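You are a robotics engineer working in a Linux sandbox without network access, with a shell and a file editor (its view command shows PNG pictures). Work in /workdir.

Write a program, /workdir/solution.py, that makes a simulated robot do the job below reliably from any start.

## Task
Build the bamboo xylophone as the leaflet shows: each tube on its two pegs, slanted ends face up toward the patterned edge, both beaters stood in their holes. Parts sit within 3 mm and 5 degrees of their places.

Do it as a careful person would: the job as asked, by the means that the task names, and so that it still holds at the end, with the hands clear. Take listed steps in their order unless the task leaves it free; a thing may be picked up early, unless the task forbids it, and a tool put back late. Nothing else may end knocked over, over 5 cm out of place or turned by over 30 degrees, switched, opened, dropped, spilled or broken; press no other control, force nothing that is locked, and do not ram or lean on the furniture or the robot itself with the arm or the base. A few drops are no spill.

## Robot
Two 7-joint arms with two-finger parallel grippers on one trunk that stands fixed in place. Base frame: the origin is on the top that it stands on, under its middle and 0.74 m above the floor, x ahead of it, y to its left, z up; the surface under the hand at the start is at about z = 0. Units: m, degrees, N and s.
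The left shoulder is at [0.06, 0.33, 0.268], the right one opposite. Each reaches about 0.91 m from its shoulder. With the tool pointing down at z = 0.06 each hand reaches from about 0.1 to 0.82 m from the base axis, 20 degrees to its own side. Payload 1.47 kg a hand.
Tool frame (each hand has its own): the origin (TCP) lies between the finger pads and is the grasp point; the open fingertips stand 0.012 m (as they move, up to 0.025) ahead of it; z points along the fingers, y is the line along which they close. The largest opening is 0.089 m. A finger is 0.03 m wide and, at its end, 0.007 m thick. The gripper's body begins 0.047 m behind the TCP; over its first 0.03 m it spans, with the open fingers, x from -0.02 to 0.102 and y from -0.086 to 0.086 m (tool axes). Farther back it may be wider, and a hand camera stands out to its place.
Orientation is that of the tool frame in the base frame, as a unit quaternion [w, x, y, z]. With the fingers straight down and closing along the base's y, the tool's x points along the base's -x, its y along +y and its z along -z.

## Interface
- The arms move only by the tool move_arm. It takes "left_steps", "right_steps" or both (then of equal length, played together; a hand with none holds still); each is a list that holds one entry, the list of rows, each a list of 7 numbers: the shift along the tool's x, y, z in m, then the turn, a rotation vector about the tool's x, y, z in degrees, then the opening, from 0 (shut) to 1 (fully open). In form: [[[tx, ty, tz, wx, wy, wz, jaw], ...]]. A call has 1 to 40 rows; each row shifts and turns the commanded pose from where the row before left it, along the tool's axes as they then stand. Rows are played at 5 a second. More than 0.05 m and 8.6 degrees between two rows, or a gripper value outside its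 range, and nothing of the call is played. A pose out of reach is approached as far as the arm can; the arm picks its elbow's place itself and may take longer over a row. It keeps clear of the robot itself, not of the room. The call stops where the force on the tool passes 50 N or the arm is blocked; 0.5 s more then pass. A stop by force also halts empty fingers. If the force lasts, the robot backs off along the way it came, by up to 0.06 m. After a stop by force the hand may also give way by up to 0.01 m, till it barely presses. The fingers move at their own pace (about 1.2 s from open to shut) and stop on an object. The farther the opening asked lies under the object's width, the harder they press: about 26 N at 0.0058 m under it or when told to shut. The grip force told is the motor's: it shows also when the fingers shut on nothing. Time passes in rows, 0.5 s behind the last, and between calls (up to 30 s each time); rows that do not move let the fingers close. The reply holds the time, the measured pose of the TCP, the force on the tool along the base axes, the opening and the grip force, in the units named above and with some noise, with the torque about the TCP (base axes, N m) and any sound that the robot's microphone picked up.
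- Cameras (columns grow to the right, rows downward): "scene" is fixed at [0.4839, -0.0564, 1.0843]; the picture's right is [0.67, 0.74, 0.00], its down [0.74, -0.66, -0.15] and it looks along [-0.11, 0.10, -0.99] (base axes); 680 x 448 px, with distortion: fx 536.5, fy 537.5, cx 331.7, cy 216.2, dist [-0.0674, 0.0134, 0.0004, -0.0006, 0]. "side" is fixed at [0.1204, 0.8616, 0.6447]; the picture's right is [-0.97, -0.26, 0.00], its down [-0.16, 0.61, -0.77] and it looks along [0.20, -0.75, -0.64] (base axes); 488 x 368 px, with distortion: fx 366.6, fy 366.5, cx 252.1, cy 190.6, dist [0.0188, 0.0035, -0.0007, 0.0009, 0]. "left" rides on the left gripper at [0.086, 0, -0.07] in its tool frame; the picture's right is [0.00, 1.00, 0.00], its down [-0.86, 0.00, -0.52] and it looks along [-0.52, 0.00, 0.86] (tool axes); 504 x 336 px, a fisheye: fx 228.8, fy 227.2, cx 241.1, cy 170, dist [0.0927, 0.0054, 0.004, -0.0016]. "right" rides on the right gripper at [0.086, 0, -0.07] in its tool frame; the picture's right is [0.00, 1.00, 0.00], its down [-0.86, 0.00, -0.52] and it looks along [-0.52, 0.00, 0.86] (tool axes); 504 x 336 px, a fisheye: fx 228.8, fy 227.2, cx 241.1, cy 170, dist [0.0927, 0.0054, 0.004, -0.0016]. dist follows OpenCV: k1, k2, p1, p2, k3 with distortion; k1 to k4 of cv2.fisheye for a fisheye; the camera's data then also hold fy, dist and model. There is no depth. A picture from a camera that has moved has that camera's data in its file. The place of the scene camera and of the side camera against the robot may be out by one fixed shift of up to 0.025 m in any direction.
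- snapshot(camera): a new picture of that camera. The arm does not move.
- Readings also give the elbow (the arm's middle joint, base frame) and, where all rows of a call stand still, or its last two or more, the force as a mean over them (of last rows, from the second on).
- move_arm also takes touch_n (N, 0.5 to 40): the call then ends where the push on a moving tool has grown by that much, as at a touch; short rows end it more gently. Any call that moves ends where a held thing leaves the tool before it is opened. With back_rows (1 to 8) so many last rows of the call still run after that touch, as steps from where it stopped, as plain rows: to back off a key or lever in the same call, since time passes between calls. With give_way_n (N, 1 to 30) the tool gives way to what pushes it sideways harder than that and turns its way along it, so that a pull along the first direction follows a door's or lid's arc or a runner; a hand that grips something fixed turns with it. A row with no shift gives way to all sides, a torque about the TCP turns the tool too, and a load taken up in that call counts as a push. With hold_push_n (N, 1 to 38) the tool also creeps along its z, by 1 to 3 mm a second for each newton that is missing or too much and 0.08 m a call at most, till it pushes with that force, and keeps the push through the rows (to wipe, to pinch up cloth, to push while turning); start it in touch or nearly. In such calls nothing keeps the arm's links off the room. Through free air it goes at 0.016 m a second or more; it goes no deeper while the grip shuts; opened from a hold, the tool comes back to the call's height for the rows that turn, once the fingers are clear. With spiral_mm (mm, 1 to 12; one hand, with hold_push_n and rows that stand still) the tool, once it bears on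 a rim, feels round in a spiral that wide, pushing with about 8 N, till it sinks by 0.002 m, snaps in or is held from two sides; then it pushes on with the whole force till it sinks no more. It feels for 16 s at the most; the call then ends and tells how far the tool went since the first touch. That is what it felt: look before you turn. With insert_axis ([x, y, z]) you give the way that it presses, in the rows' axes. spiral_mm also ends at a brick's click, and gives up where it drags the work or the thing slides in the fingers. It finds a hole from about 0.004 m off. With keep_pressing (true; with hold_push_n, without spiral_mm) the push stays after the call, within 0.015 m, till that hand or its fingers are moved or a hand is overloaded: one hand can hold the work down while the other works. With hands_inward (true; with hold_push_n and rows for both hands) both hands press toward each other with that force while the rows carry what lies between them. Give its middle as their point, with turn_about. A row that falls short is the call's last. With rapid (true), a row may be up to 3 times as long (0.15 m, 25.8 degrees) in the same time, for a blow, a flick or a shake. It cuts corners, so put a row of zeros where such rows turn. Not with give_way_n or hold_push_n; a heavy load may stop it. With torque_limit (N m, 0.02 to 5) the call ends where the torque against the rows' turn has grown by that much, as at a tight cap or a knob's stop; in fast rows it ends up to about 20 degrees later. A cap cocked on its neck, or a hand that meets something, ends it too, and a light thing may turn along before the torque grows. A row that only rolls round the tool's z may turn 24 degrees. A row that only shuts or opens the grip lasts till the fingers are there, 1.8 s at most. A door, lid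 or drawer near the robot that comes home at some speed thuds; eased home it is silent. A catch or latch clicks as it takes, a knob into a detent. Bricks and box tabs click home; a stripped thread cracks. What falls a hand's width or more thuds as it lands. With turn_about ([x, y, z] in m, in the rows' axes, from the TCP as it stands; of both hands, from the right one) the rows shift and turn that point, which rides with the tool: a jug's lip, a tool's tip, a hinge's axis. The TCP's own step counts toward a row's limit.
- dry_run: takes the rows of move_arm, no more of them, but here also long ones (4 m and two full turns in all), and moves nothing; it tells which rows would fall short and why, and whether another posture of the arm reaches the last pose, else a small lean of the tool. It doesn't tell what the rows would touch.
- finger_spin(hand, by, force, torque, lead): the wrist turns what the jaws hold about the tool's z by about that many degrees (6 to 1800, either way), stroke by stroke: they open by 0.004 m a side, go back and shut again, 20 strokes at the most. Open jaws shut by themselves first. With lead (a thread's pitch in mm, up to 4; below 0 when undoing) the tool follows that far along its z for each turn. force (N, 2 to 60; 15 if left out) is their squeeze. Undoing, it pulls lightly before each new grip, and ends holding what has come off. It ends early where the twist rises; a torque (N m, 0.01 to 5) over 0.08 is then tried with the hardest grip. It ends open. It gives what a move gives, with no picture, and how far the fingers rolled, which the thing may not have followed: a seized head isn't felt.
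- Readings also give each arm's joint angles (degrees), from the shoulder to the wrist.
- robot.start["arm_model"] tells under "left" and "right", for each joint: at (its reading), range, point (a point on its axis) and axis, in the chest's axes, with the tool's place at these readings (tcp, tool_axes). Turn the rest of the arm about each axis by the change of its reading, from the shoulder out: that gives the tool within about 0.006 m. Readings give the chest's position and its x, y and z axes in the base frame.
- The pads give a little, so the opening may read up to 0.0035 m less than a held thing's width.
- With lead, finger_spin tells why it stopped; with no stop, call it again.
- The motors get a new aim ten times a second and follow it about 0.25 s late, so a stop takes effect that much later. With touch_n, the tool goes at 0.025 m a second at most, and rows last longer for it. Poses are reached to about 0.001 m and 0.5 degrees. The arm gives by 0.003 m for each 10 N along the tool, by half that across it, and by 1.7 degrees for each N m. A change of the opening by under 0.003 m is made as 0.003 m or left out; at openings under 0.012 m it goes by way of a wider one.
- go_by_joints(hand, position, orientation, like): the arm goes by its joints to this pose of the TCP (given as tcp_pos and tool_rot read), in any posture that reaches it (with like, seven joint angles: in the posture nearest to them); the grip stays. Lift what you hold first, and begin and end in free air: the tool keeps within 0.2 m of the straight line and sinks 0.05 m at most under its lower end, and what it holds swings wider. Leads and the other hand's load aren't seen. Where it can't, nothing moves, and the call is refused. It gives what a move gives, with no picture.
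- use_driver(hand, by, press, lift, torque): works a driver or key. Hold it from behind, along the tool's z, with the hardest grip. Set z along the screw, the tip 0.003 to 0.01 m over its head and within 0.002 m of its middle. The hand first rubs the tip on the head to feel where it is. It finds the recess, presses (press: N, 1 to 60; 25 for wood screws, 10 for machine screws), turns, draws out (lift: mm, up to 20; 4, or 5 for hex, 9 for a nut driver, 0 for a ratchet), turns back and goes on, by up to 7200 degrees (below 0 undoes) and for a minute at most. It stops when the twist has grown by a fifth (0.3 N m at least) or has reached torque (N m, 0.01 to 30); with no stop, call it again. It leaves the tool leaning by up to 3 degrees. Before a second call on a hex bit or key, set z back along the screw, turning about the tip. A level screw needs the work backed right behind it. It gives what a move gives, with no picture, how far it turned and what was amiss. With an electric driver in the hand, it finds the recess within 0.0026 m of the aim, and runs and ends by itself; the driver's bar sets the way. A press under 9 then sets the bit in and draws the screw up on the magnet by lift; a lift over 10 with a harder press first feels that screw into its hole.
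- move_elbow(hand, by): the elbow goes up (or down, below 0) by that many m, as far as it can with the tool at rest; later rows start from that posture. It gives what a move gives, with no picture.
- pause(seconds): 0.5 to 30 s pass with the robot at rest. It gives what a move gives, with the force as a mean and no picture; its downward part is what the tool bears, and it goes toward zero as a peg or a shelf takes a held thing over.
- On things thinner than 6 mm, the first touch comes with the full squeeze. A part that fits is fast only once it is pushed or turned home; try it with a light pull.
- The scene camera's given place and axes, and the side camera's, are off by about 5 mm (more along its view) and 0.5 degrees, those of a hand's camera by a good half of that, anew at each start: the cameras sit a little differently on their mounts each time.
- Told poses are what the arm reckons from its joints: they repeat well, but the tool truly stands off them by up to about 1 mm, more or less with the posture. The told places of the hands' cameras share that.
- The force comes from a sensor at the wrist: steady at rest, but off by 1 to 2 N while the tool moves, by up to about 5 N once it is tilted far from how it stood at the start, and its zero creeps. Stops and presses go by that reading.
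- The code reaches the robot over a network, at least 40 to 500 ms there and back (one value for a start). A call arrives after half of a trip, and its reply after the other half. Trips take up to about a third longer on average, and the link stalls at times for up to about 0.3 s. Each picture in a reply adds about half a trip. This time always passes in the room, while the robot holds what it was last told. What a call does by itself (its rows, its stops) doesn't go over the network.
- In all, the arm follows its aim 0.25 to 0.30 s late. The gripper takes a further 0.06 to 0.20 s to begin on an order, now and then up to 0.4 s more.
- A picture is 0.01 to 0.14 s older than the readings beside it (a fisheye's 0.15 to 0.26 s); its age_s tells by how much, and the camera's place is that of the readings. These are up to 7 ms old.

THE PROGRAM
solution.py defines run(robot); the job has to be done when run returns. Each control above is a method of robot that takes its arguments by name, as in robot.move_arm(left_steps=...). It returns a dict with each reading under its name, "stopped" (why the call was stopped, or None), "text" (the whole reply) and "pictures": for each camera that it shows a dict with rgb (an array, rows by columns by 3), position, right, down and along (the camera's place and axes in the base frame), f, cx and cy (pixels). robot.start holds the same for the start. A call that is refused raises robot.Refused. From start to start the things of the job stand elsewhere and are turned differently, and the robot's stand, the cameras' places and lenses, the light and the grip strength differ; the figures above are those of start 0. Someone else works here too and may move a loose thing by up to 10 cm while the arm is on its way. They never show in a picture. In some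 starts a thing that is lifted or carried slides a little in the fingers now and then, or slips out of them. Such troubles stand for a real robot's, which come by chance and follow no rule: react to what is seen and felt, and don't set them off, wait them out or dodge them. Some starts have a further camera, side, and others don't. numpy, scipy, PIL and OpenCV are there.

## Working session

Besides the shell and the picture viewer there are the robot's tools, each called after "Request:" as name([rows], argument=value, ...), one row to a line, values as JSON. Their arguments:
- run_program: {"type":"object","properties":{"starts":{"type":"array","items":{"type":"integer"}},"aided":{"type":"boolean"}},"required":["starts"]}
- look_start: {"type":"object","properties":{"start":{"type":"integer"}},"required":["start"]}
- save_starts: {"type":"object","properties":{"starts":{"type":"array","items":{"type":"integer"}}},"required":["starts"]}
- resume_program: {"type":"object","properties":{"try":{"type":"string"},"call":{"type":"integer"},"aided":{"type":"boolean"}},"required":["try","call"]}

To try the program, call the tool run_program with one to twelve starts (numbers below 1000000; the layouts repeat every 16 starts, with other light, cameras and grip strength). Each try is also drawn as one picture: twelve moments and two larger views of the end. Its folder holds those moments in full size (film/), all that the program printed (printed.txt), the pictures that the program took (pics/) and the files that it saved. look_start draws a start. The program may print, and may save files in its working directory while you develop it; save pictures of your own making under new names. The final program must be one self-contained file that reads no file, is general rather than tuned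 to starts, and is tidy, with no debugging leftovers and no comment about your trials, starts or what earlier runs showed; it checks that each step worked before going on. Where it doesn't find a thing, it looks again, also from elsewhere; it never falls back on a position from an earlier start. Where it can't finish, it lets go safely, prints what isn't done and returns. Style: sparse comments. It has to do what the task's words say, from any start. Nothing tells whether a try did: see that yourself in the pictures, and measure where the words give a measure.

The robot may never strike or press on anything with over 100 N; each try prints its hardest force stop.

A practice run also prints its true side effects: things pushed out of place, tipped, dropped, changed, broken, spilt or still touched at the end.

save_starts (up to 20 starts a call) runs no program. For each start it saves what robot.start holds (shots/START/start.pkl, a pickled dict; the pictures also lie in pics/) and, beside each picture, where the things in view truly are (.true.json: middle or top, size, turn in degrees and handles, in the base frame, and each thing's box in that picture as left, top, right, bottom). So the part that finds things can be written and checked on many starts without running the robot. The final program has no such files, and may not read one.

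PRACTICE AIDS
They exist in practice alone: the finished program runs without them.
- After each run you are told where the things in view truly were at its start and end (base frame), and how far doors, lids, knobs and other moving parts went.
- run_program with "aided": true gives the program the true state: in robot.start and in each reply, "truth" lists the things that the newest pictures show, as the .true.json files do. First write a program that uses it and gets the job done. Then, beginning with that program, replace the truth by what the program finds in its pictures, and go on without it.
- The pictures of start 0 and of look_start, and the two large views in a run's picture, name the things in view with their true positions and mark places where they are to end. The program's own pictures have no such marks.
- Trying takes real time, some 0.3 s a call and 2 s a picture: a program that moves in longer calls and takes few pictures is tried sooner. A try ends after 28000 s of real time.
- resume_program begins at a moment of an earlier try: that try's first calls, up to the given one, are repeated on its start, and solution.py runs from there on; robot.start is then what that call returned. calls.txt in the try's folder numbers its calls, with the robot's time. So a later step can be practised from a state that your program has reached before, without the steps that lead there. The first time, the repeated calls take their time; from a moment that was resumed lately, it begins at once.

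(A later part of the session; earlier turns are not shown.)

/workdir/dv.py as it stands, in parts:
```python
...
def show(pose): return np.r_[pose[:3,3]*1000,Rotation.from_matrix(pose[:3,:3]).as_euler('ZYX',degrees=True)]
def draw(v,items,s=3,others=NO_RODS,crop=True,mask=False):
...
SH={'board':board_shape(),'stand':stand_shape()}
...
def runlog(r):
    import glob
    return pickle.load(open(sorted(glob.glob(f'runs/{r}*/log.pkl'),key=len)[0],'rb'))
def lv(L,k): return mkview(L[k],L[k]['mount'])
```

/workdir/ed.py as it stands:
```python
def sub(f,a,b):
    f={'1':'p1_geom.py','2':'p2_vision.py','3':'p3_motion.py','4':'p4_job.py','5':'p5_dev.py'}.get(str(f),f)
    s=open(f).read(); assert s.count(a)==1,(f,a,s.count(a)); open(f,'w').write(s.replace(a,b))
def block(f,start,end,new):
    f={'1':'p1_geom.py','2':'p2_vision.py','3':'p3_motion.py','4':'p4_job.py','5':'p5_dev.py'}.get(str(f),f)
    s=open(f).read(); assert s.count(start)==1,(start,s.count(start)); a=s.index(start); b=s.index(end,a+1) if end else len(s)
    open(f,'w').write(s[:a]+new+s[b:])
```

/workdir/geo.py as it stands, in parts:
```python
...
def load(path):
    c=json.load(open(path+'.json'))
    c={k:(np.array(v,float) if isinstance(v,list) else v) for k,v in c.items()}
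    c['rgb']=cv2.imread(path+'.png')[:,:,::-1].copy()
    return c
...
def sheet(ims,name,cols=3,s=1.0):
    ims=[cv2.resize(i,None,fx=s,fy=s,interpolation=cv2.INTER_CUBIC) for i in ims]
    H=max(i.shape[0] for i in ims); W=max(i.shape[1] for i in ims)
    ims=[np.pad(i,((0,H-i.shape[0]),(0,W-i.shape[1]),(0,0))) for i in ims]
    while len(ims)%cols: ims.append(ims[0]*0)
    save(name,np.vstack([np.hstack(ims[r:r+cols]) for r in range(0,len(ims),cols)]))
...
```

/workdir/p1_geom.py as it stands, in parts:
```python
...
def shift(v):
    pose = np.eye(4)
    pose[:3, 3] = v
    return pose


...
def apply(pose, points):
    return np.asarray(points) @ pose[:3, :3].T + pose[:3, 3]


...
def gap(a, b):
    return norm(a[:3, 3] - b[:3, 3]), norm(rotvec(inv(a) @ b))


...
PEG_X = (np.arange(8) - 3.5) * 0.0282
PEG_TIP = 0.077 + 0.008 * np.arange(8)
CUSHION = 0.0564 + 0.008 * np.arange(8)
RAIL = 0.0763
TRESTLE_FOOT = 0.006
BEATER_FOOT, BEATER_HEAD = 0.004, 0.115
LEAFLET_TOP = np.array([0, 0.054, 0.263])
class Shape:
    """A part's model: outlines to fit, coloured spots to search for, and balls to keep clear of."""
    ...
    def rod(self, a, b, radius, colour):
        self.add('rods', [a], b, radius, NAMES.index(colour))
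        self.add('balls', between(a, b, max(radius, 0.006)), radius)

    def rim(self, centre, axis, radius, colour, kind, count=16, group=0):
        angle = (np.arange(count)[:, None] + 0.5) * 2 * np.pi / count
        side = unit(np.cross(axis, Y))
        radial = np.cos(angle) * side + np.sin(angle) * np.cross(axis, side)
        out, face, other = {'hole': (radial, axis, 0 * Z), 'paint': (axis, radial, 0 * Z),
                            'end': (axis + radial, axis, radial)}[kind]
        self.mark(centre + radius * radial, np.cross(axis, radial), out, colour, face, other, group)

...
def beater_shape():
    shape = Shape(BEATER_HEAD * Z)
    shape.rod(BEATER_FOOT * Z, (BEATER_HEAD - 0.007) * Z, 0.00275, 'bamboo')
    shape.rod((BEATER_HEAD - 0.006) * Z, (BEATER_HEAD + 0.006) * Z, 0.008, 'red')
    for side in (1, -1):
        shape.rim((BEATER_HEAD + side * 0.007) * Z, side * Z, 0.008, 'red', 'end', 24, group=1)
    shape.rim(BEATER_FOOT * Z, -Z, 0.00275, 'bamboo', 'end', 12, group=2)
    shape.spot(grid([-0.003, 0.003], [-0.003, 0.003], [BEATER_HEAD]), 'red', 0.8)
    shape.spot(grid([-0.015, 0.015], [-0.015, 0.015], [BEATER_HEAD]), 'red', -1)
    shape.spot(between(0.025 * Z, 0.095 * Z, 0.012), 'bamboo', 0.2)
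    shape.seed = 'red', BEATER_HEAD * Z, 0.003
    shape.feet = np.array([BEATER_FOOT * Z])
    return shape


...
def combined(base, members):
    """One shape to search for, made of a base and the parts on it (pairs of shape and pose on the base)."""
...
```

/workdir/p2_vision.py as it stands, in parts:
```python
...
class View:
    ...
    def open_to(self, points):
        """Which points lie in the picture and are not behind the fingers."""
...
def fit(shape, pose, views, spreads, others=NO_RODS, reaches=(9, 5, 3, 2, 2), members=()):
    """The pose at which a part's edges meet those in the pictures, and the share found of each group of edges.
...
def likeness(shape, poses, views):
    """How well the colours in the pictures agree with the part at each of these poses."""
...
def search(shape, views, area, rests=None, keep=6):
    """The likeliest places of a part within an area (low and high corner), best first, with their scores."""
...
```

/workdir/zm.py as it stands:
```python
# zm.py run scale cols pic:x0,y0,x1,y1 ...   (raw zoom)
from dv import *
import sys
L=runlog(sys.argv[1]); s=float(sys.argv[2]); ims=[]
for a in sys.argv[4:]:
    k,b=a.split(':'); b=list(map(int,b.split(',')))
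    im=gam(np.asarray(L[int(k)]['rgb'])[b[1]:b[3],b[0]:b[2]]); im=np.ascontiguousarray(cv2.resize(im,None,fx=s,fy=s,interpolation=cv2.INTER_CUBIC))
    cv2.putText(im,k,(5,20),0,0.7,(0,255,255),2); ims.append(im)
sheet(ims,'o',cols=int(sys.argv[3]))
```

View /workdir/v/o.png

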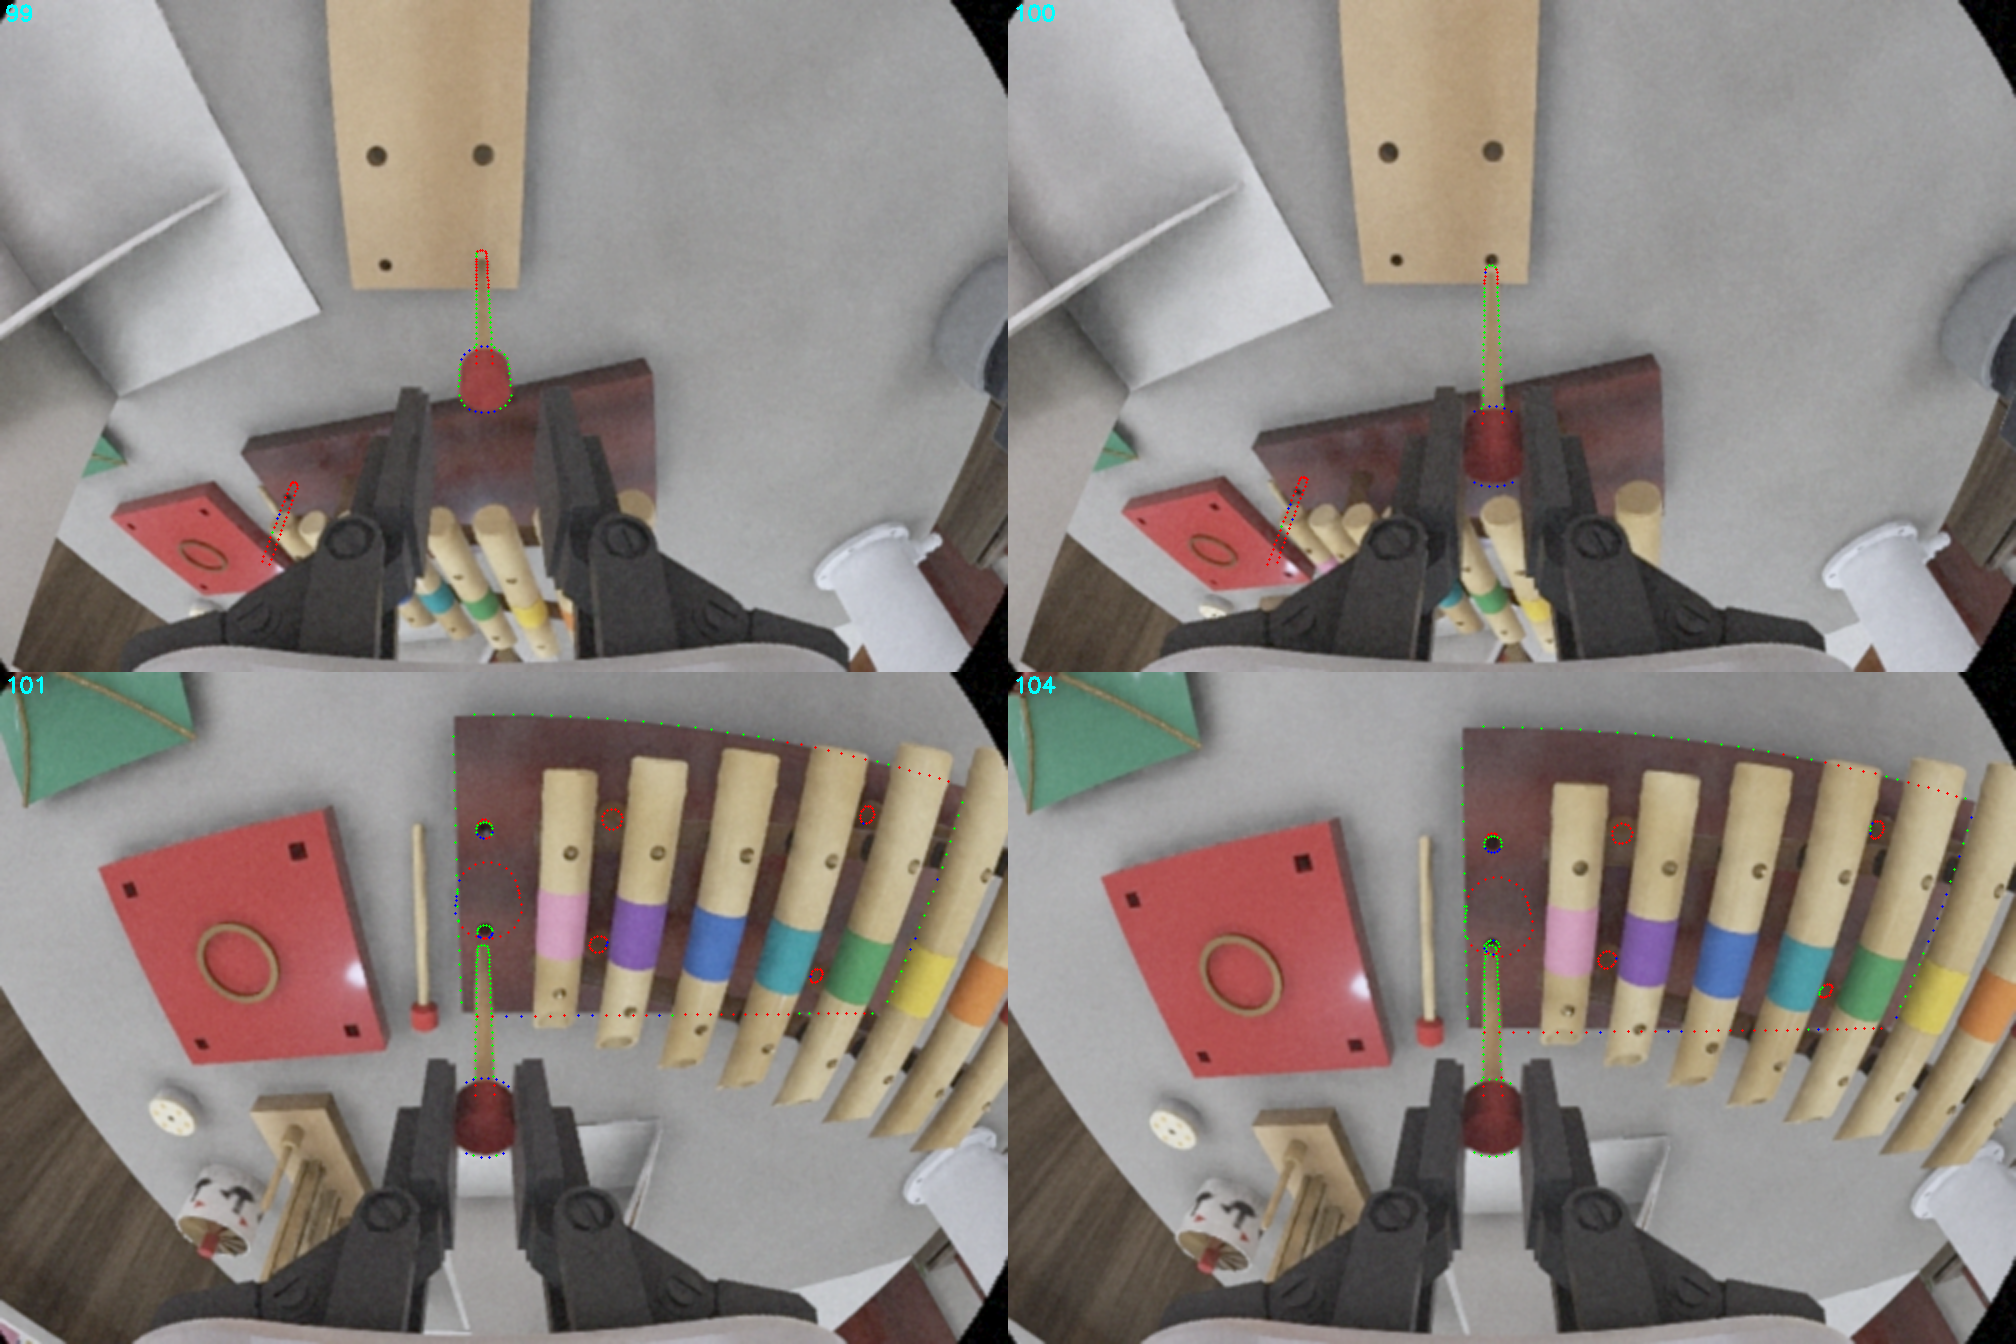

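```bash
cd /workdir && python3 zm.py 008_start5 9 4 101:190,150,230,190 101:190,60,230,100 101:222,195,262,250 101:222,110,262,150 99:220,165,260,210 100:222,115,262,155 104:222,115,262,155 105:222,115,262,155
```

```text
(no output)
```

View /workdir/v/o.png

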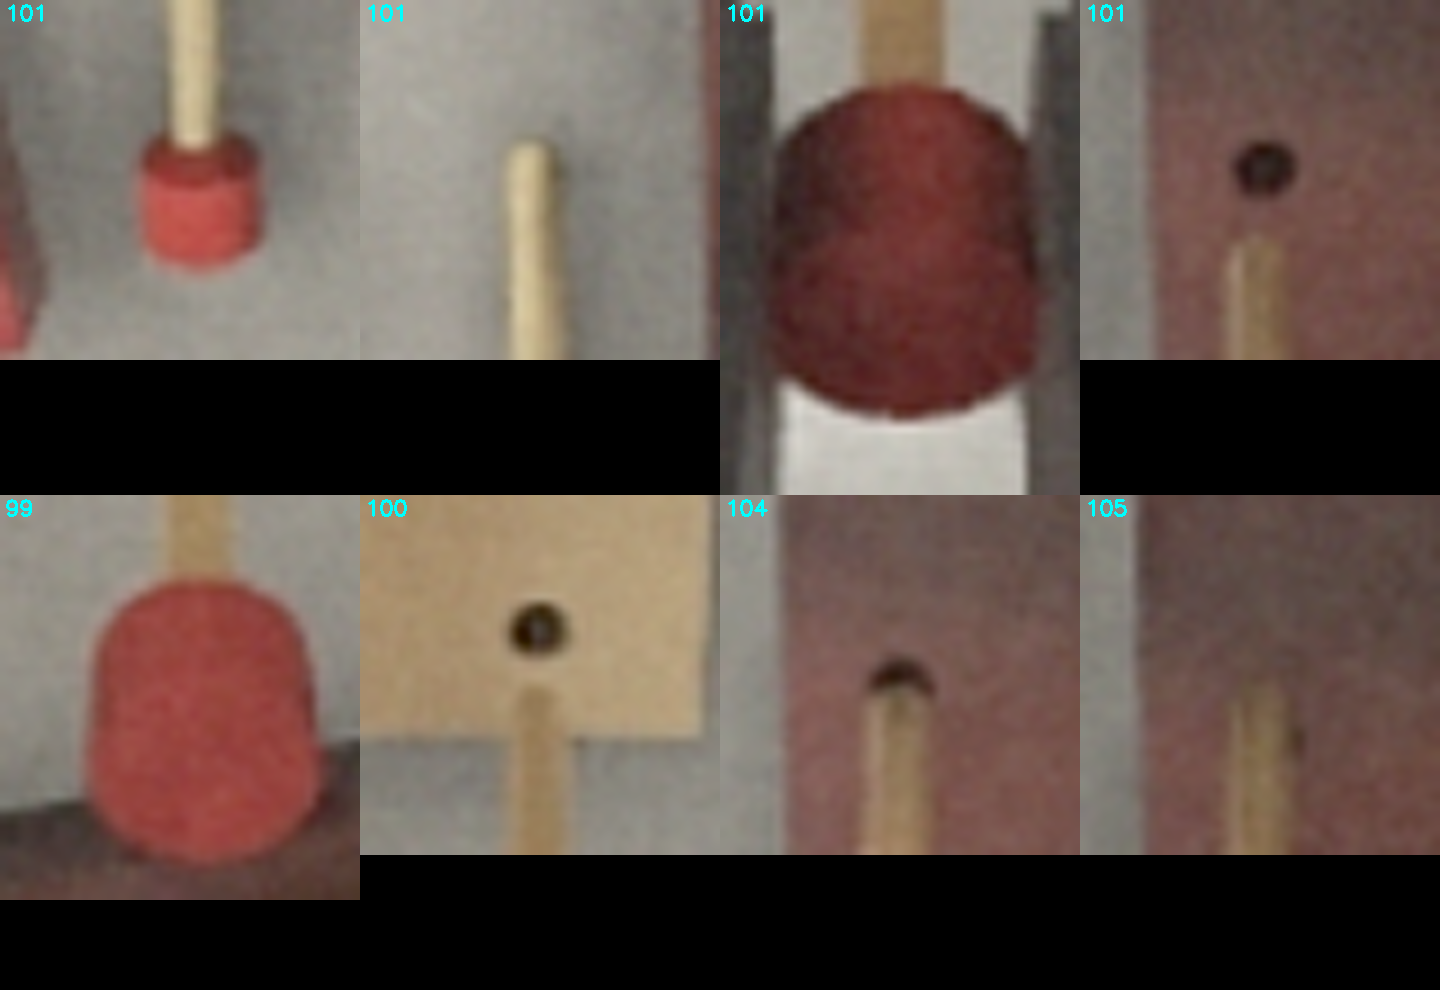

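```bash
cd /workdir && cat > e15.py <<'E'
from dv import *
def bshape(top,low,r=0.008,foot=0.004,fr=0.00275):
    shape = Shape(0.116 * Z)
    shape.rod(0.01 * Z, low * Z, 0.00275, 'bamboo')
    shape.rod((low+.001) * Z, (top-.001) * Z, r, 'red')
    for z,side in ((top,1),(low,-1)):
        shape.rim(z * Z, side * Z, r, 'red', 'end', 24, group=1)
    shape.rim(foot * Z, -Z, fr, 'bamboo', 'end', 12, group=2)
    return shape
L=runlog('008_start5')
names=[(k,[n for n in L[k]['parts'] if 0]) for k in range(len(L))]
for low in (0.108,0.109,0.110,0.111):
  for r in (0.0078,0.008,0.0082):
    sh=bshape(0.122,low,r); line=f'{low} {r}: '
    for name,ks,kk in (('beater 1',(90,91),92),('beater 2',(98,99),100)):
        pass
    P=L[100]['parts']['beater 2']; P=L[99]['parts']['beater 2']
    vs=[lv(L,k) for k in (98,99)]
    p,f=fit(sh,P,vs,(4,4,4,.3,.3,.01),reaches=(6,4,2,2,2))
    line+=str(show(p)[:3])+str(f)
    H=L[100]['holding']
    for k in (100,101,104):
        v=lv(L,k); p,f=fit(sh,v.tool@H,[v],(4,1,4,3,3,.01),reaches=(6,4,2,2,2,2))
        line+=' | '+str(apply(inv(v.tool)@p,[0,0,0.122])*1000)+str(apply(inv(v.tool)@p,[0,0,0.004])[0].round(4)*1000)+str(f[1].round(2))
    print(line)
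print(apply(H,[0,0,.122])*1000, apply(H,[0,0,.004])*1000)
E
python3 e15.py; grep -n "beater" runs/008_start5/printed.txt | cut -c1-300
```

```text
0.108 0.0078: [ 357.97 -167.36   -2.82][0.5  0.94 0.07] | [-3.46 -0.23 13.34]2.20.81 | [-3.89 -0.04 14.28]-2.30.8 | [-3.75 -0.06 14.2 ]-2.40.81
0.108 0.008: [ 358.23 -166.76   -3.77][0.52 0.92 0.07] | [-4.44 -0.22 14.28]1.80.81 | [-4.84 -0.03 15.19]-2.70.8 | [-4.75 -0.05 15.15]-2.90.8
0.108 0.0082: [ 358.44 -165.99   -4.92][0.55 0.9  0.07] | [-5.53 -0.28 15.32]1.40.8 | [-5.68 -0.01 16.  ]-3.00.8 | [-5.57 -0.03 15.94]-3.30.8
0.109 0.0078: [ 357.64 -168.67   -1.39][0.5  0.94 0.  ] | [-1.03 -0.32 11.47]2.90.8 | [-1.47 -0.04 12.37]-1.40.8 | [-1.47 -0.07 12.38]-1.60.8
0.109 0.008: [ 357.81 -168.08   -2.27][0.5  0.94 0.  ] | [-1.99 -0.31 12.39]2.60.8 | [-2.62 -0.05 13.47]-1.90.8 | [-2.6  -0.07 13.47]-2.10.8
0.109 0.0082: [ 358.01 -167.16   -3.47][0.52 0.94 0.07] | [-2.96 -0.3  13.33]2.20.8 | [-3.7  -0.03 14.52]-2.40.8 | [-3.67 -0.06 14.51]-2.60.8
0.11 0.0078: [ 357.37 -169.65   -0.38][0.5  0.94 0.  ] | [ 1.35 -0.33  9.63]3.60.8 | [ 1.   -0.06 10.4 ]-0.60.8 | [ 1.04 -0.08 10.37]-0.70.8
0.11 0.008: [ 357.55 -168.95   -1.38][0.5  0.94 0.  ] | [ 0.33 -0.34 10.63]3.20.8 | [-0.14 -0.06 11.49]-1.10.8 | [-0.11 -0.09 11.48]-1.20.8
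0.11 0.0082: [ 357.67 -168.37   -2.23][0.51 0.94 0.  ] | [-0.66 -0.32 11.62]2.80.8 | [-1.23 -0.05 12.55]-1.50.8 | [-1.22 -0.08 12.56]-1.70.8
0.111 0.0078: [ 357.02 -170.48    0.48][0.5  0.94 0.  ] | [ 3.75 -0.36  7.72]4.40.8 | [ 3.28 -0.08  8.55]0.20.8 | [ 3.33 -0.11  8.52]0.10.8
0.111 0.008: [ 357.29 -169.83   -0.51][0.49 0.94 0.  ] | [ 2.79 -0.33  8.67]4.10000000000000050.79 | [ 2.21 -0.07  9.6 ]-0.20.8 | [ 2.27 -0.09  9.57]-0.40.8
0.111 0.0082: [ 357.5  -169.11   -1.56][0.51 0.94 0.  ] | [ 1.75 -0.27  9.67]3.70.77 | [ 1.15 -0.05 10.64]-0.70.8 | [ 1.16 -0.09 10.65]-0.80.8
[ 0.48 -0.02  9.34] [  0.65  -0.31 127.34]
```

```bash
cd /workdir && grep -h "refused\|dry run\|no planned" runs/008_start*/dev.txt | cut -c1-420; grep -h "plan " runs/008_start2/dev.txt | cut -c1-200 | head -20; tail -40 runs/008_start2/calls.txt | head -5 | cut -c1-200; python3 - <<'E'
import pickle
for s in range(16):
    st=pickle.load(open(f'/workdir/shots/{s}/start.pkl','rb'))
    print(s, st['left_tcp_pos'], st['right_tcp_pos'], st['left_joint angles'], st['right_joint angles'], list(st['pictures']))
E
```

```text
   dry run: right hand would fall short: row 2, 3, 4 (row 2: the arm would meet the other arm; short by 0.188 m and 0.0 degrees; another posture of the arm reaches the last pose)
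   refused [190. 810. 450.  75.   0. 180.] [-73.78  10.2   -1.29  67.32   0.23 102.48   0.  ] it found no way there; nothing moved
   refused [260.    62.34 375.71  90.   -31.   180.  ] [ 67.73 -27.9   -9.54 129.46  14.36  52.16 -38.  ] it found no way there; nothing moved
   dry run: right hand would fall short: row 2, 3, 4 (row 2: the arm would meet the other arm; short by 0.136 m and 0.0 degrees; another posture of the arm reaches the last pose)
   dry run: right hand would fall short: row 2, 3, 4 (row 2: the arm would meet the other arm; short by 0.137 m and 0.0 degrees; another posture of the arm reaches the last pose)
   dry run: right hand would fall short: row 2, 3, 4 (row 2: the arm would meet the other arm; short by 0.185 m and 0.0 degrees; no clear posture reaches the last pose from here; it does with the tool turned by [10.0, 11.0, 3.0] degrees about the base axes)
   dry run: left hand would fall short: row 2, 3, 4 (row 2: the arm would meet the other arm; short by 0.145 m and 0.0 degrees; another posture of the arm reaches the last pose)
   dry run: left hand would fall short: row 2, 3, 4 (row 2: the arm would meet the other arm; short by 0.145 m and 0.0 degrees; another posture of the arm reaches the last pose)
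   dry run: left hand would fall short: row 2, 3, 4 (row 2: the arm would meet the other arm; short by 0.11 m and 0.0 degrees; another posture of the arm reaches the last pose)
   dry run: left hand would fall short: row 2, 3, 4 (row 2: the arm would meet the other arm; short by 0.108 m and 0.0 degrees; another posture of the arm reaches the last pose)
   refused [433.99 -11.3  370.   180.     0.   180.  ] [  50.05    3.32  -10.04   89.76    0.58   86.97 -140.  ] it found no way there; nothing moved
   dry run: left hand would fall short: row 2, 3, 4 (row 2: the arm would meet the other arm; short by 0.222 m and 0.0 degrees; another posture of the arm reaches the last pose)
   dry run: left hand would fall short: row 2, 3, 4 (row 2: the arm would meet the other arm; short by 0.162 m and 0.0 degrees; another posture of the arm reaches the last pose)
   dry run: left hand would fall short: row 2 (row 2: the arm would meet the other arm; short by 0.087 m and 0.0 degrees; another posture of the arm reaches the last pose)
   dry run: left hand would fall short: row 2 (row 2: the arm would meet the other arm; short by 0.087 m and 0.0 degrees; another posture of the arm reaches the last pose)
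   plan True right [  0.    -0.    91.28  -0.     0.   180.  ] 0.29 [ -2.1  -26.91   0.88 119.16   0.34  87.9   78.  ] [ 22.6   12.    14.28 121.87  -4.05  46.56  22.99] height 0.24
   plan True right [  0.    -0.    91.28  -0.     0.   180.  ] 0.39 [ -3.44 -36.35   0.28 125.71   0.26  90.36  76.  ] [ 28.73  16.51  17.13 115.92  -6.34  48.46  20.7 ] height 0.24
   plan True right [ -0.    0.   19.3 180.    0.  180. ] 0.7 [71.53 18.78  1.91 69.42 -0.63 91.81 73.  ] [ 32.19  -2.92  13.11 139.54   1.01  42.83 -67.66] height 0.12
   plan True right [  0.   -0.   19.3  -0.    0.  180. ] 1.3 [  66.07   12.63   -0.76   77.9     0.15   89.47 -115.  ] [100.58  -4.87 -55.2  139.44  -5.89  42.99 117.5 ] height 0.14
   plan True right [  6.55   0.    22.32 180.   -15.   180.  ] 2.96 [ 81.07  14.48  -1.63  77.38 -14.38  85.42  80.  ] [ 10.95  -6.2   27.92 143.23  27.13  40.64 -93.93] height 0.12
   plan True left [ -6.55   0.    22.32 180.    15.   180.  ] 3.06 [ -1.22 -35.78  -0.06 123.4   -0.29 107.36  -1.  ] [  8.01  -0.22  43.32 140.95   9.22  25.1  155.65] height 0.12
   plan True left [  0.   -0.   19.3  -0.    0.  180. ] 0.95 [ 95.66   5.02 -16.47  87.85   1.39  87.44 161.  ] [ 58.27   8.91  -9.83 123.56   2.86  47.92 -21.49] height 0.13
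   plan True right [ -0.    0.   19.3 180.    0.  180. ] 1.07 [77.99  7.46 -0.98 84.61  0.05 87.93 85.  ] [ 43.75   4.32  -1.29 128.06  -0.21  46.91 -69.13] height 0.14
   plan True left [ -6.55   0.    22.32 180.    15.   180.  ] 2.57 [-45.24 -29.2   -0.25 119.     0.39 105.1    2.  ] [-21.8    5.76  62.45 132.27   4.76  32.36 148.16] height 0.15
   plan True left [ -0.    0.   19.3 180.    0.  180. ] 0.81 [73.83 19.12 -0.8  68.87  0.22 92.3  -9.  ] [ 78.92  16.51 -41.88 113.76  13.61  54.83 142.08] height 0.19
   plan True left [  0.   -0.   19.3  -0.    0.  180. ] 1.43 [105.31  24.45 -46.16  68.36  17.32  94.24 161.  ] [ 67.92  14.33 -29.83 113.96   8.93  54.15 -34.59] height 0.24
   plan True left [  6.55   0.    22.32 180.   -15.   180.  ] 2.36 [ 78.33   4.45  -6.5   92.82   3.31  68.29 -11.  ] [ 85.32  34.66 -53.34  95.38  19.44  76.88 139.15] height 0.19
   plan True left [  6.55  -0.    22.32  -0.    15.   180.  ] 2.59 [114.19   6.11 -44.86  92.73   7.89  68.63 166.  ] [ 58.63  24.49 -18.65  96.36   0.94  73.92 -27.88] height 0.27
   plan True left [ 12.65   0.    23.41 180.   -30.   180.  ] 3.93 [ 75.87  -5.87  -4.23 111.38   6.7   45.38 -14.  ] [ 84.51  58.86 -68.18  72.85  31.43 101.98 131.82] height 0.19
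   plan True left [  0.   -0.   19.3  -0.    0.  180. ] 0.22 [ 68.74 -24.66  -0.04 117.47  -0.06  87.21 -74.  ] [ 52.03  14.67 -15.69 110.59   4.37  55.14 -33.63] height 0.16
   plan True left [ -0.    0.   19.3 180.    0.  180. ] 1.72 [-13.18 -40.77  -0.57 128.24  -0.36  92.45  -9.  ] [  2.2   19.31  36.4  106.67 -13.82  57.52 155.99] height 0.17
   plan True right [ -0.    0.   19.3 180.    0.  180. ] 0.99 [64.44 18.87  2.43 69.28 -0.65 91.93 65.  ] [ 24.55  23.25  15.91  96.74  -8.88  56.85 -68.2 ] height 0.18
   plan True right [  -0.    -0.   131.2 -135.     0.  -180. ] 0.06 [  19.51  -25.99    0.35  118.28    0.47   88.77 -126.  ] [  30.18  -14.07   13.    142.72    4.42   51.31 -117.16] height 0.17
362 565.3 s pause
363 565.5 s snapshot
364 566.2 s dry_run
365 568.3 s move_arm
366 572.2 s go_by_joints
0 [0.5443, 0.0487, 0.2725] [0.4184, -0.332, 0.2809] [4.6, 18.6, 30.8, 88.6, -9.8, 75.4, -143.5] [-58.0, -36.1, 45.4, 129.7, 25.3, 78.6, 156.0] ['scene', 'right', 'left', 'side']
1 [0.4519, 0.1, 0.2612] [0.3847, -0.2563, 0.3243] [27.3, -4.0, 3.0, 116.0, 0.2, 68.1, -149.8] [73.3, -43.1, -41.7, 126.2, -27.0, 88.8, -139.1] ['scene', 'right', 'left', 'side']
2 [0.3853, 0.069, 0.2852] [0.3898, -0.2491, 0.3225] [46.2, -11.9, -6.9, 120.0, -1.5, 71.8, -140.0] [74.2, -41.5, -42.4, 125.6, -26.6, 87.8, -139.0] ['scene', 'right', 'left', 'side']
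3 [0.4344, 0.1603, 0.2698] [0.4572, -0.2061, 0.252] [39.4, -13.0, -13.8, 123.4, -3.3, 69.3, -152.8] [95.0, -32.6, -65.2, 123.0, -30.5, 74.4, -137.2] ['scene', 'right', 'left', 'side']
4 [0.4627, -0.0013, 0.2938] [0.186, -0.7103, 0.3397] [27.4, 8.5, 13.1, 96.1, -2.0, 75.6, -139.2] [-77.9, -15.2, 5.3, 114.4, 1.5, 80.8, 107.0] ['scene', 'right', 'left', 'side']
5 [0.3796, 0.0949, 0.3256] [0.3947, -0.2421, 0.314] [43.2, -16.1, -6.0, 117.4, -1.7, 78.6, -142.2] [75.2, -40.3, -43.6, 126.2, -26.6, 85.9, -138.7] ['scene', 'right', 'left', 'side']
6 [0.4717, 0.2404, 0.2505] [0.4215, -0.1909, 0.3119] [80.5, -22.5, -60.5, 123.2, -20.8, 69.7, -150.4] [82.0, -29.8, -48.2, 120.3, -22.1, 81.3, -138.6] ['scene', 'right', 'left', 'side']
7 [0.4496, 0.1099, 0.2614] [0.4212, -0.1916, 0.2633] [26.9, -5.4, 2.4, 117.4, 0.3, 68.0, -150.8] [80.9, -29.2, -50.5, 127.6, -23.1, 73.4, -138.7] ['scene', 'right', 'left', 'side']
8 [0.3544, 0.1671, 0.3376] [0.4281, -0.1757, 0.2911] [61.8, -31.1, -24.4, 124.7, -12.4, 84.2, -138.2] [82.1, -25.8, -49.6, 121.6, -19.9, 76.5, -139.7] ['scene', 'right', 'left', 'side']
9 [0.4625, 0.0236, 0.2722] [0.3628, -0.2871, 0.3328] [22.9, 5.7, 15.1, 103.1, -1.6, 71.5, -141.5] [70.4, -49.8, -39.1, 128.0, -28.9, 94.0, -139.3] ['scene', 'right', 'left', 'side']
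10 [0.3875, -0.0543, 0.3012] [0.1866, -0.7101, 0.3364] [44.2, 5.0, 5.6, 99.0, -0.6, 76.0, -130.1] [-71.2, -15.2, -0.3, 114.9, -0.1, 80.3, 108.4] ['scene', 'right', 'left', 'side']
11 [0.3532, 0.1692, 0.3428] [0.4301, -0.1701, 0.279] [61.7, -31.4, -24.2, 124.1, -12.4, 85.2, -138.3] [82.5, -24.4, -50.5, 122.8, -19.2, 74.1, -139.9] ['scene', 'right', 'left', 'side']
12 [0.418, 0.1992, 0.2955] [0.4394, -0.1452, 0.2784] [38.5, -19.9, -15.8, 125.0, -5.5, 74.2, -154.9] [83.3, -18.0, -50.9, 119.7, -14.6, 72.4, -141.7] ['scene', 'right', 'left', 'side']
13 [0.3884, 0.2512, 0.2822] [0.3892, -0.0463, 0.3358] [69.7, -40.6, -42.7, 132.5, -26.5, 80.7, -140.8] [36.9, -8.8, 3.6, 108.7, 0.5, 79.9, -139.6] ['scene', 'right', 'left', 'side']
14 [0.0969, 0.7282, 0.3499] [0.463, 0.0008, 0.3216] [-83.1, -15.0, -1.4, 112.5, -0.4, 82.6, 95.5] [28.2, 8.6, 12.3, 91.4, -1.9, 80.2, -139.3] ['scene', 'right', 'left', 'side']
15 [0.3727, 0.1204, 0.3259] [0.4071, -0.2201, 0.3102] [60.9, -21.8, -22.2, 120.7, -8.2, 79.8, -138.4] [78.1, -35.9, -45.7, 124.2, -25.0, 83.3, -138.3] ['scene', 'right', 'left', 'side']
```

```bash
cd /workdir && python3 - <<'E'
from ed import *
sub(1,"""PEG_TIP = 0.077 + 0.008 * np.arange(8)
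CUSHION = 0.0564 + 0.008 * np.arange(8)
RAIL = 0.0763""","""PEG_TIP = 0.0775 + 0.008 * np.arange(8)
CUSHION = 0.0569 + 0.008 * np.arange(8)
RAIL = 0.0768""")
sub(1,"0.004, 0.115","0.004, 0.116")
sub(1,"""    shape.rod(BEATER_FOOT * Z, (BEATER_HEAD - 0.007) * Z, 0.00275, 'bamboo')
    shape.rod((BEATER_HEAD - 0.006) * Z, (BEATER_HEAD + 0.006) * Z, 0.008, 'red')
    for side in (1, -1):
        shape.rim((BEATER_HEAD + side * 0.007) * Z, side * Z, 0.008, 'red', 'end', 24, group=1)
    shape.rim(BEATER_FOOT * Z, -Z, 0.00275, 'bamboo', 'end', 12, group=2)
""","""    shape.rod((BEATER_FOOT + 0.003) * Z, (BEATER_HEAD - 0.006) * Z, 0.00275, 'bamboo')
    shape.rod((BEATER_HEAD - 0.005) * Z, (BEATER_HEAD + 0.005) * Z, 0.0079, 'red')
    for side in (1, -1):
        shape.rim((BEATER_HEAD + side * 0.006) * Z, side * Z, 0.0079, 'red', 'end', 24, group=1)
    shape.rim(BEATER_FOOT * Z, -Z, 0.002, 'bamboo', 'end', 12, group=2)
""")
E
cat > e16.py <<'E'
from dv import *
import sys,time
for run in sys.argv[1:]:
    L=runlog(run); t0=time.time(); out=[]
    for k in range(16,len(L)):
        v=lv(L,k); P=L[k]['parts']; held=L[k]['holding']
        on=lambda b,r:[n for n in P if P[n] is not None and n not in('board','stand') and (abs(apply(inv(P[b]),P[n][:3,3])[:2])<r).all() and ('tube' not in n or (b=='board' and P[n][2,3]>0.05))]
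        H=[n for n in P if held is not None and P[n] is not None and gap(P[n],v.tool@held)[0]<0.05]
        for n in P:
            if n=='board': mem=on(n,(0.14,0.07))
            elif n=='stand': mem=on(n,(0.125,0.04))
            elif 'tube' in n and P[n][2,3]<0.02: mem=[]
            else: continue
            sh=combined(SH[n],[(SH[m],inv(P[n])@P[m]) for m in mem if m not in H])
            pts=apply(P[n],sh.spots[:,:3]); vis=v.open_to(pts).mean(); d=norm(P[n][:3,3]-v.eye)
            if vis<0.5 or d>0.5: continue
            s=likeness(sh,P[n][None],[v])[0]
            c=P[n][:2,3]; b=search(sh,[v],np.array([c-0.12,c+0.12]),[shift(P[n][2,3]*Z)],keep=1)
            bs,g=(b[0][0],gap(b[0][1],P[n])) if b else (0,(0,0))
            out.append((n,k,vis,d,s,bs,g[0]*1000,g[1]))
    print(run,time.time()-t0,len(out))
    for kind in ('board','stand','tube'):
        a=np.array([o[2:] for o in out if kind in o[0]]); print(kind,len(a),'score pct',np.percentile(a[:,2],[0,5,25,50,100]))
    for o in out:
        if o[6]>8 and o[5]>o[4]+0.05 and o[5]>0.3: print('  ',o[0],o[1],np.array(o[2:]))
E
python3 e16.py 008_start1 008_start2 008_start5
```

```text
008_start1 10.463904857635498 180
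board 41 score pct [0.25 0.38 0.42 0.48 0.7 ]
stand 10 score pct [0.19 0.22 0.27 0.41 0.66]
tube 129 score pct [0.06 0.18 0.31 0.68 0.98]
   purple tube 19 [  1.     0.38   0.3    0.89  13.42 178.96]
   purple tube 20 [ 1.    0.37  0.27  0.88 14.42  2.64]
   board 20 [ 0.63  0.2   0.44  0.5  11.18  2.41]
   purple tube 21 [ 1.    0.37  0.26  0.89 14.42  2.64]
   board 21 [ 0.63  0.21  0.44  0.5  11.18  2.41]
   purple tube 22 [ 1.    0.37  0.27  0.88 14.42  2.64]
   board 22 [ 0.63  0.21  0.43  0.5  11.18  2.41]
   purple tube 23 [ 1.    0.39  0.42  0.93 10.3   3.51]
   stand 24 [ 0.69  0.23  0.33  0.38 11.86  0.02]
   stand 25 [ 0.64  0.21  0.3   0.35 11.86  0.02]
   purple tube 27 [ 1.    0.4   0.27  0.86 15.23  4.71]
   green tube 27 [ 0.96  0.44  0.32  0.82 14.87  2.5 ]
   purple tube 28 [ 1.    0.41  0.27  0.86 13.42  2.64]
   green tube 28 [ 0.88  0.44  0.22  0.76 17.69  3.31]
   purple tube 29 [ 1.    0.41  0.27  0.86 13.42  2.64]
   green tube 29 [  0.88   0.44   0.21   0.75  17.69 177.68]
   purple tube 30 [ 1.    0.41  0.28  0.92 16.55  2.46]
   green tube 30 [ 0.9   0.44  0.26  0.76 17.69  3.31]
   purple tube 31 [ 1.    0.42  0.27  0.88 14.56  2.46]
   green tube 31 [ 1.    0.45  0.4   0.94 14.87  2.5 ]
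   blue tube 32 [ 1.    0.36  0.38  0.6  10.3   3.38]
   yellow tube 32 [  0.82   0.43   0.37   0.52  16.49 133.87]
   blue tube 33 [ 0.86  0.35  0.34  0.57 10.   28.39]
   yellow tube 33 [ 0.66  0.42  0.34  0.48 20.25 39.38]
   pink tube 34 [ 0.82  0.15  0.06  0.45 47.54  3.07]
   blue tube 34 [ 0.9   0.36  0.36  0.52 11.7  12.96]
   yellow tube 34 [  0.76   0.43   0.39   0.49  18.25 133.87]
   orange tube 34 [ 0.83  0.27  0.52  0.62  8.   80.71]
   purple tube 35 [  1.     0.46   0.31   0.79  17.89 179.55]
   green tube 35 [1.   0.48 0.38 0.51 8.6  2.46]
   purple tube 36 [ 0.91  0.45  0.18  0.67 15.81  4.22]
   green tube 36 [ 0.98  0.47  0.31  0.74 20.    3.31]
   purple tube 37 [ 0.91  0.45  0.17  0.68 13.04  3.11]
   green tube 37 [ 0.98  0.47  0.32  0.74 20.81  2.46]
   purple tube 38 [ 0.91  0.45  0.18  0.69 13.04  3.11]
   green tube 38 [ 0.98  0.47  0.32  0.75 20.81  2.46]
   purple tube 39 [ 1.    0.46  0.28  0.85 15.62  2.46]
   purple tube 42 [ 0.82  0.15  0.13  0.8  43.86  1.32]
   green tube 43 [ 1.    0.46  0.33  0.7  10.77  2.46]
   green tube 44 [  1.     0.45   0.46   0.93  16.28 179.32]
   green tube 45 [ 1.    0.46  0.33  0.59 10.3   2.5 ]
   blue tube 48 [  0.81   0.16   0.28   0.85  43.42 179.43]
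   yellow tube 53 [  0.5    0.31   0.21   0.56  12.   158.37]
   teal tube 55 [ 0.81  0.15  0.25  0.81 45.01  1.21]
   green tube 62 [  0.8    0.15   0.26   0.79  48.92 179.33]
   yellow tube 68 [  0.8    0.16   0.3    0.68  39.12 179.93]
   orange tube 74 [ 0.79  0.15  0.24  0.68 83.02  0.74]
   red tube 75 [ 0.67  0.44  0.39  0.58  8.06 90.45]
   red tube 77 [ 0.64  0.45  0.44  0.55  9.22 96.44]
   red tube 80 [  0.79   0.16   0.31   0.87  42.3  179.72]
008_start2 10.765199422836304 159
board 38 score pct [0.33 0.37 0.43 0.47 0.66]
stand 27 score pct [0.24 0.32 0.4  0.42 0.85]
tube 94 score pct [0.17 0.27 0.47 0.59 0.98]
   purple tube 17 [0.76 0.42 0.43 0.61 8.94 8.2 ]
   blue tube 18 [  1.     0.43   0.48   0.9   11.4  179.48]
   board 18 [  0.63   0.21   0.36   0.46  22.36 178.67]
   blue tube 19 [ 1.    0.44  0.47  0.87 13.6   0.95]
   blue tube 20 [ 1.    0.44  0.47  0.87 14.56  0.95]
   board 20 [  0.63   0.21   0.39   0.45  20.62 172.39]
   blue tube 21 [ 1.    0.44  0.47  0.87 13.6   0.95]
   board 21 [  0.63   0.21   0.39   0.45  20.62 172.38]
   blue tube 22 [ 1.    0.44  0.45  0.86 12.65  0.95]
   board 22 [  0.62   0.2    0.37   0.46  20.   175.38]
   blue tube 23 [  1.     0.45   0.47   0.86   9.49 179.48]
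   blue tube 27 [ 1.    0.39  0.53  0.94 11.4   0.95]
   blue tube 28 [1.   0.38 0.57 0.94 9.22 0.95]
   blue tube 29 [  1.     0.38   0.57   0.95  10.2  179.02]
   blue tube 30 [  1.     0.39   0.59   0.96   9.22 179.48]
   blue tube 31 [ 1.    0.29  0.54  0.74 10.3   4.05]
   teal tube 31 [  1.     0.25   0.47   0.71   8.54 178.89]
   yellow tube 31 [  0.9    0.4    0.49   0.83  18.44 178.8 ]
   blue tube 32 [ 1.    0.28  0.52  0.7  15.23  6.52]
   teal tube 32 [0.9  0.24 0.42 0.61 8.6  0.74]
   yellow tube 32 [ 0.72  0.39  0.3   0.66 14.21  1.43]
   pink tube 33 [  0.82   0.15   0.28   0.44  84.05 177.03]
   blue tube 33 [  1.     0.28   0.51   0.74  17.09 176.52]
   teal tube 33 [  0.9    0.24   0.42   0.62   9.22 176.61]
   yellow tube 33 [  0.7    0.39   0.33   0.64  13.45 175.8 ]
   green tube 34 [ 1.    0.41  0.54  0.97 13.04  0.97]
   green tube 35 [  1.     0.4    0.5    0.94  12.04 179.42]
   green tube 36 [ 1.    0.41  0.57  0.97 11.05  0.65]
   green tube 37 [0.64 0.29 0.4  0.74 9.49 0.97]
   purple tube 39 [  0.82   0.15   0.19   0.74  46.27 179.62]
   blue tube 46 [ 0.81  0.16  0.21  0.82 39.2   0.53]
   green tube 47 [  0.98   0.43   0.66   0.91  10.   177.58]
   green tube 48 [0.8  0.43 0.53 0.81 9.22 2.44]
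   red tube 50 [1.   0.33 0.42 0.61 9.06 5.08]
   teal tube 52 [  0.81   0.15   0.3    0.67  82.22 177.95]
   red tube 52 [  1.     0.32   0.41   0.48  16.   151.74]
   green tube 53 [ 1.    0.46  0.58  0.91 12.17  0.97]
   green tube 54 [ 1.    0.46  0.52  0.92 11.05  0.65]
   green tube 55 [  1.     0.47   0.58   0.93   9.06 177.58]
   green tube 58 [ 0.76  0.17  0.48  0.84 11.05  2.38]
   yellow tube 64 [  0.8    0.15   0.23   0.69  47.63 179.68]
   orange tube 70 [  0.79   0.15   0.28   0.72  44.28 179.87]
   stand 72 [ 0.69  0.5   0.41  0.5  22.5  12.3 ]
   stand 73 [ 0.69  0.5   0.41  0.51 23.72 10.8 ]
   stand 74 [ 0.69  0.5   0.41  0.51 23.72 10.8 ]
   red tube 78 [  0.79   0.16   0.28   0.84  42.01 178.78]
008_start5 12.947044610977173 205
board 53 score pct [0.28 0.35 0.42 0.46 0.65]
stand 16 score pct [0.15 0.21 0.33 0.52 0.69]
tube 136 score pct [0.12 0.25 0.4  0.54 0.98]
   pink tube 19 [  0.79   0.46   0.43   0.7   10.63 169.87]
   yellow tube 19 [0.96 0.38 0.66 0.95 9.85 1.01]
   yellow tube 20 [ 1.    0.39  0.61  0.94 11.18  1.01]
   red tube 20 [ 0.5   0.41  0.25  0.64 13.34 14.59]
   blue tube 21 [  1.     0.37   0.43   0.74   9.22 179.95]
   yellow tube 21 [  1.     0.39   0.64   0.93  11.18 179.45]
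   board 21 [ 0.61  0.2   0.44  0.5  35.    4.98]
   pink tube 22 [  0.85   0.48   0.47   0.72  12.73 171.37]
   yellow tube 22 [  1.     0.4    0.65   0.96  10.77 179.05]
   pink tube 26 [1.   0.44 0.49 0.77 8.6  2.11]
   pink tube 27 [  1.     0.43   0.47   0.75   9.9  177.13]
   blue tube 27 [  1.     0.33   0.66   0.82  10.77 177.05]
   red tube 27 [  1.     0.37   0.52   0.75   8.49 179.93]
   pink tube 28 [ 1.    0.44  0.42  0.84 10.63  1.35]
   yellow tube 30 [  1.     0.24   0.57   0.77   8.6  179.95]
   pink tube 31 [  0.82   0.15   0.25   0.48  31.58 178.51]
   yellow tube 31 [1.   0.24 0.57 0.79 8.94 1.01]
   blue tube 32 [ 0.93  0.42  0.45  0.64 12.81  3.85]
   yellow tube 32 [  1.     0.43   0.19   0.51  11.05 176.05]
   yellow tube 33 [ 1.    0.43  0.13  0.59 15.81  3.97]
   blue tube 34 [  1.     0.43   0.46   0.7   14.14 179.95]
   purple tube 37 [  0.74   0.17   0.2    0.55  61.35 176.98]
   purple tube 41 [  1.     0.14   0.57   0.96   8.   176.66]
   purple tube 42 [  0.82   0.15   0.31   0.64  88.01 179.63]
   yellow tube 43 [ 1.    0.42  0.4   0.8  12.53  1.01]
   red tube 43 [  0.9    0.46   0.44   0.64  10.   174.57]
   yellow tube 44 [ 1.    0.41  0.36  0.82 13.89  2.48]
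   red tube 44 [  0.78   0.46   0.34   0.65  16.49 148.58]
   blue tube 45 [ 1.    0.41  0.24  0.59 12.53  6.21]
   yellow tube 45 [  1.     0.41   0.39   0.79  13.42 179.05]
   red tube 45 [ 0.72  0.46  0.27  0.59 18.44 35.99]
   blue tube 46 [  1.     0.43   0.42   0.65   9.22 176.95]
   yellow tube 46 [ 1.    0.43  0.48  0.79 13.04  3.97]
   green tube 47 [ 0.82  0.4   0.35  0.75 11.31  2.41]
   blue tube 49 [  0.81   0.15   0.29   0.68  48.01 179.97]
   green tube 49 [ 0.9   0.4   0.39  0.84 15.56  1.24]
   yellow tube 50 [1.   0.4  0.52 0.86 9.85 3.97]
   yellow tube 51 [ 1.    0.4   0.54  0.89 11.66  2.48]
   yellow tube 52 [  1.     0.4    0.49   0.89  14.42 177.55]
   yellow tube 53 [1.   0.41 0.3  0.6  8.25 6.96]
   teal tube 56 [ 0.81  0.15  0.29  0.65 81.79  0.63]
   yellow tube 57 [ 1.    0.39  0.52  0.89 10.82  1.01]
   yellow tube 58 [ 1.    0.38  0.52  0.86 11.66  1.01]
   yellow tube 59 [  1.     0.38   0.52   0.87  10.82 179.05]
   red tube 59 [  0.62   0.44   0.31   0.43   8.94 150.08]
   yellow tube 60 [  1.     0.38   0.52   0.84  13.04 179.05]
   red tube 60 [ 0.6   0.44  0.36  0.43 11.31 30.01]
   yellow tube 61 [ 1.    0.39  0.55  0.92 10.82  1.01]
   green tube 64 [ 0.8   0.15  0.25  0.72 45.34  0.77]
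   yellow tube 66 [1.   0.37 0.64 0.93 9.43 1.01]
   red tube 69 [0.97 0.23 0.8  0.97 8.25 2.2 ]
   yellow tube 70 [  0.8    0.15   0.23   0.66  47.13 178.98]
   orange tube 70 [  0.52   0.28   0.19   0.65   9.49 161.28]
   orange tube 76 [ 0.79  0.15  0.29  0.64 37.01  0.31]
   red tube 84 [  0.79   0.15   0.3    0.82  44.01 179.79]
   board 91 [ 0.77  0.33  0.28  0.41 15.81  1.15]
   board 92 [ 0.85  0.33  0.31  0.45 15.81  1.15]
```

```bash
cd /workdir && cat > e17.py <<'E'
from dv import *
L=runlog('008_start1'); ims=[]
for k in (20,28,36):
    v=lv(L,k); P=L[k]['parts']
    im=draw(v,[(SH[n],L[kk]['parts'][n]) for n,kk in (('purple tube',42),('green tube',62),('stand',k))],s=2,crop=False); ims.append(im)
sheet(ims,'o',cols=2)
print(L[20]['f'],L[20]['fy'],L[20]['dist'],L[20]['cx'],L[20]['cy'],L[36]['f'],L[36]['dist'])
E
python3 e17.py
```

```text
228.8 227.2 [ 0.09  0.01  0.   -0.  ] 241.1 170.0 228.8 [ 0.09  0.01  0.   -0.  ]
```

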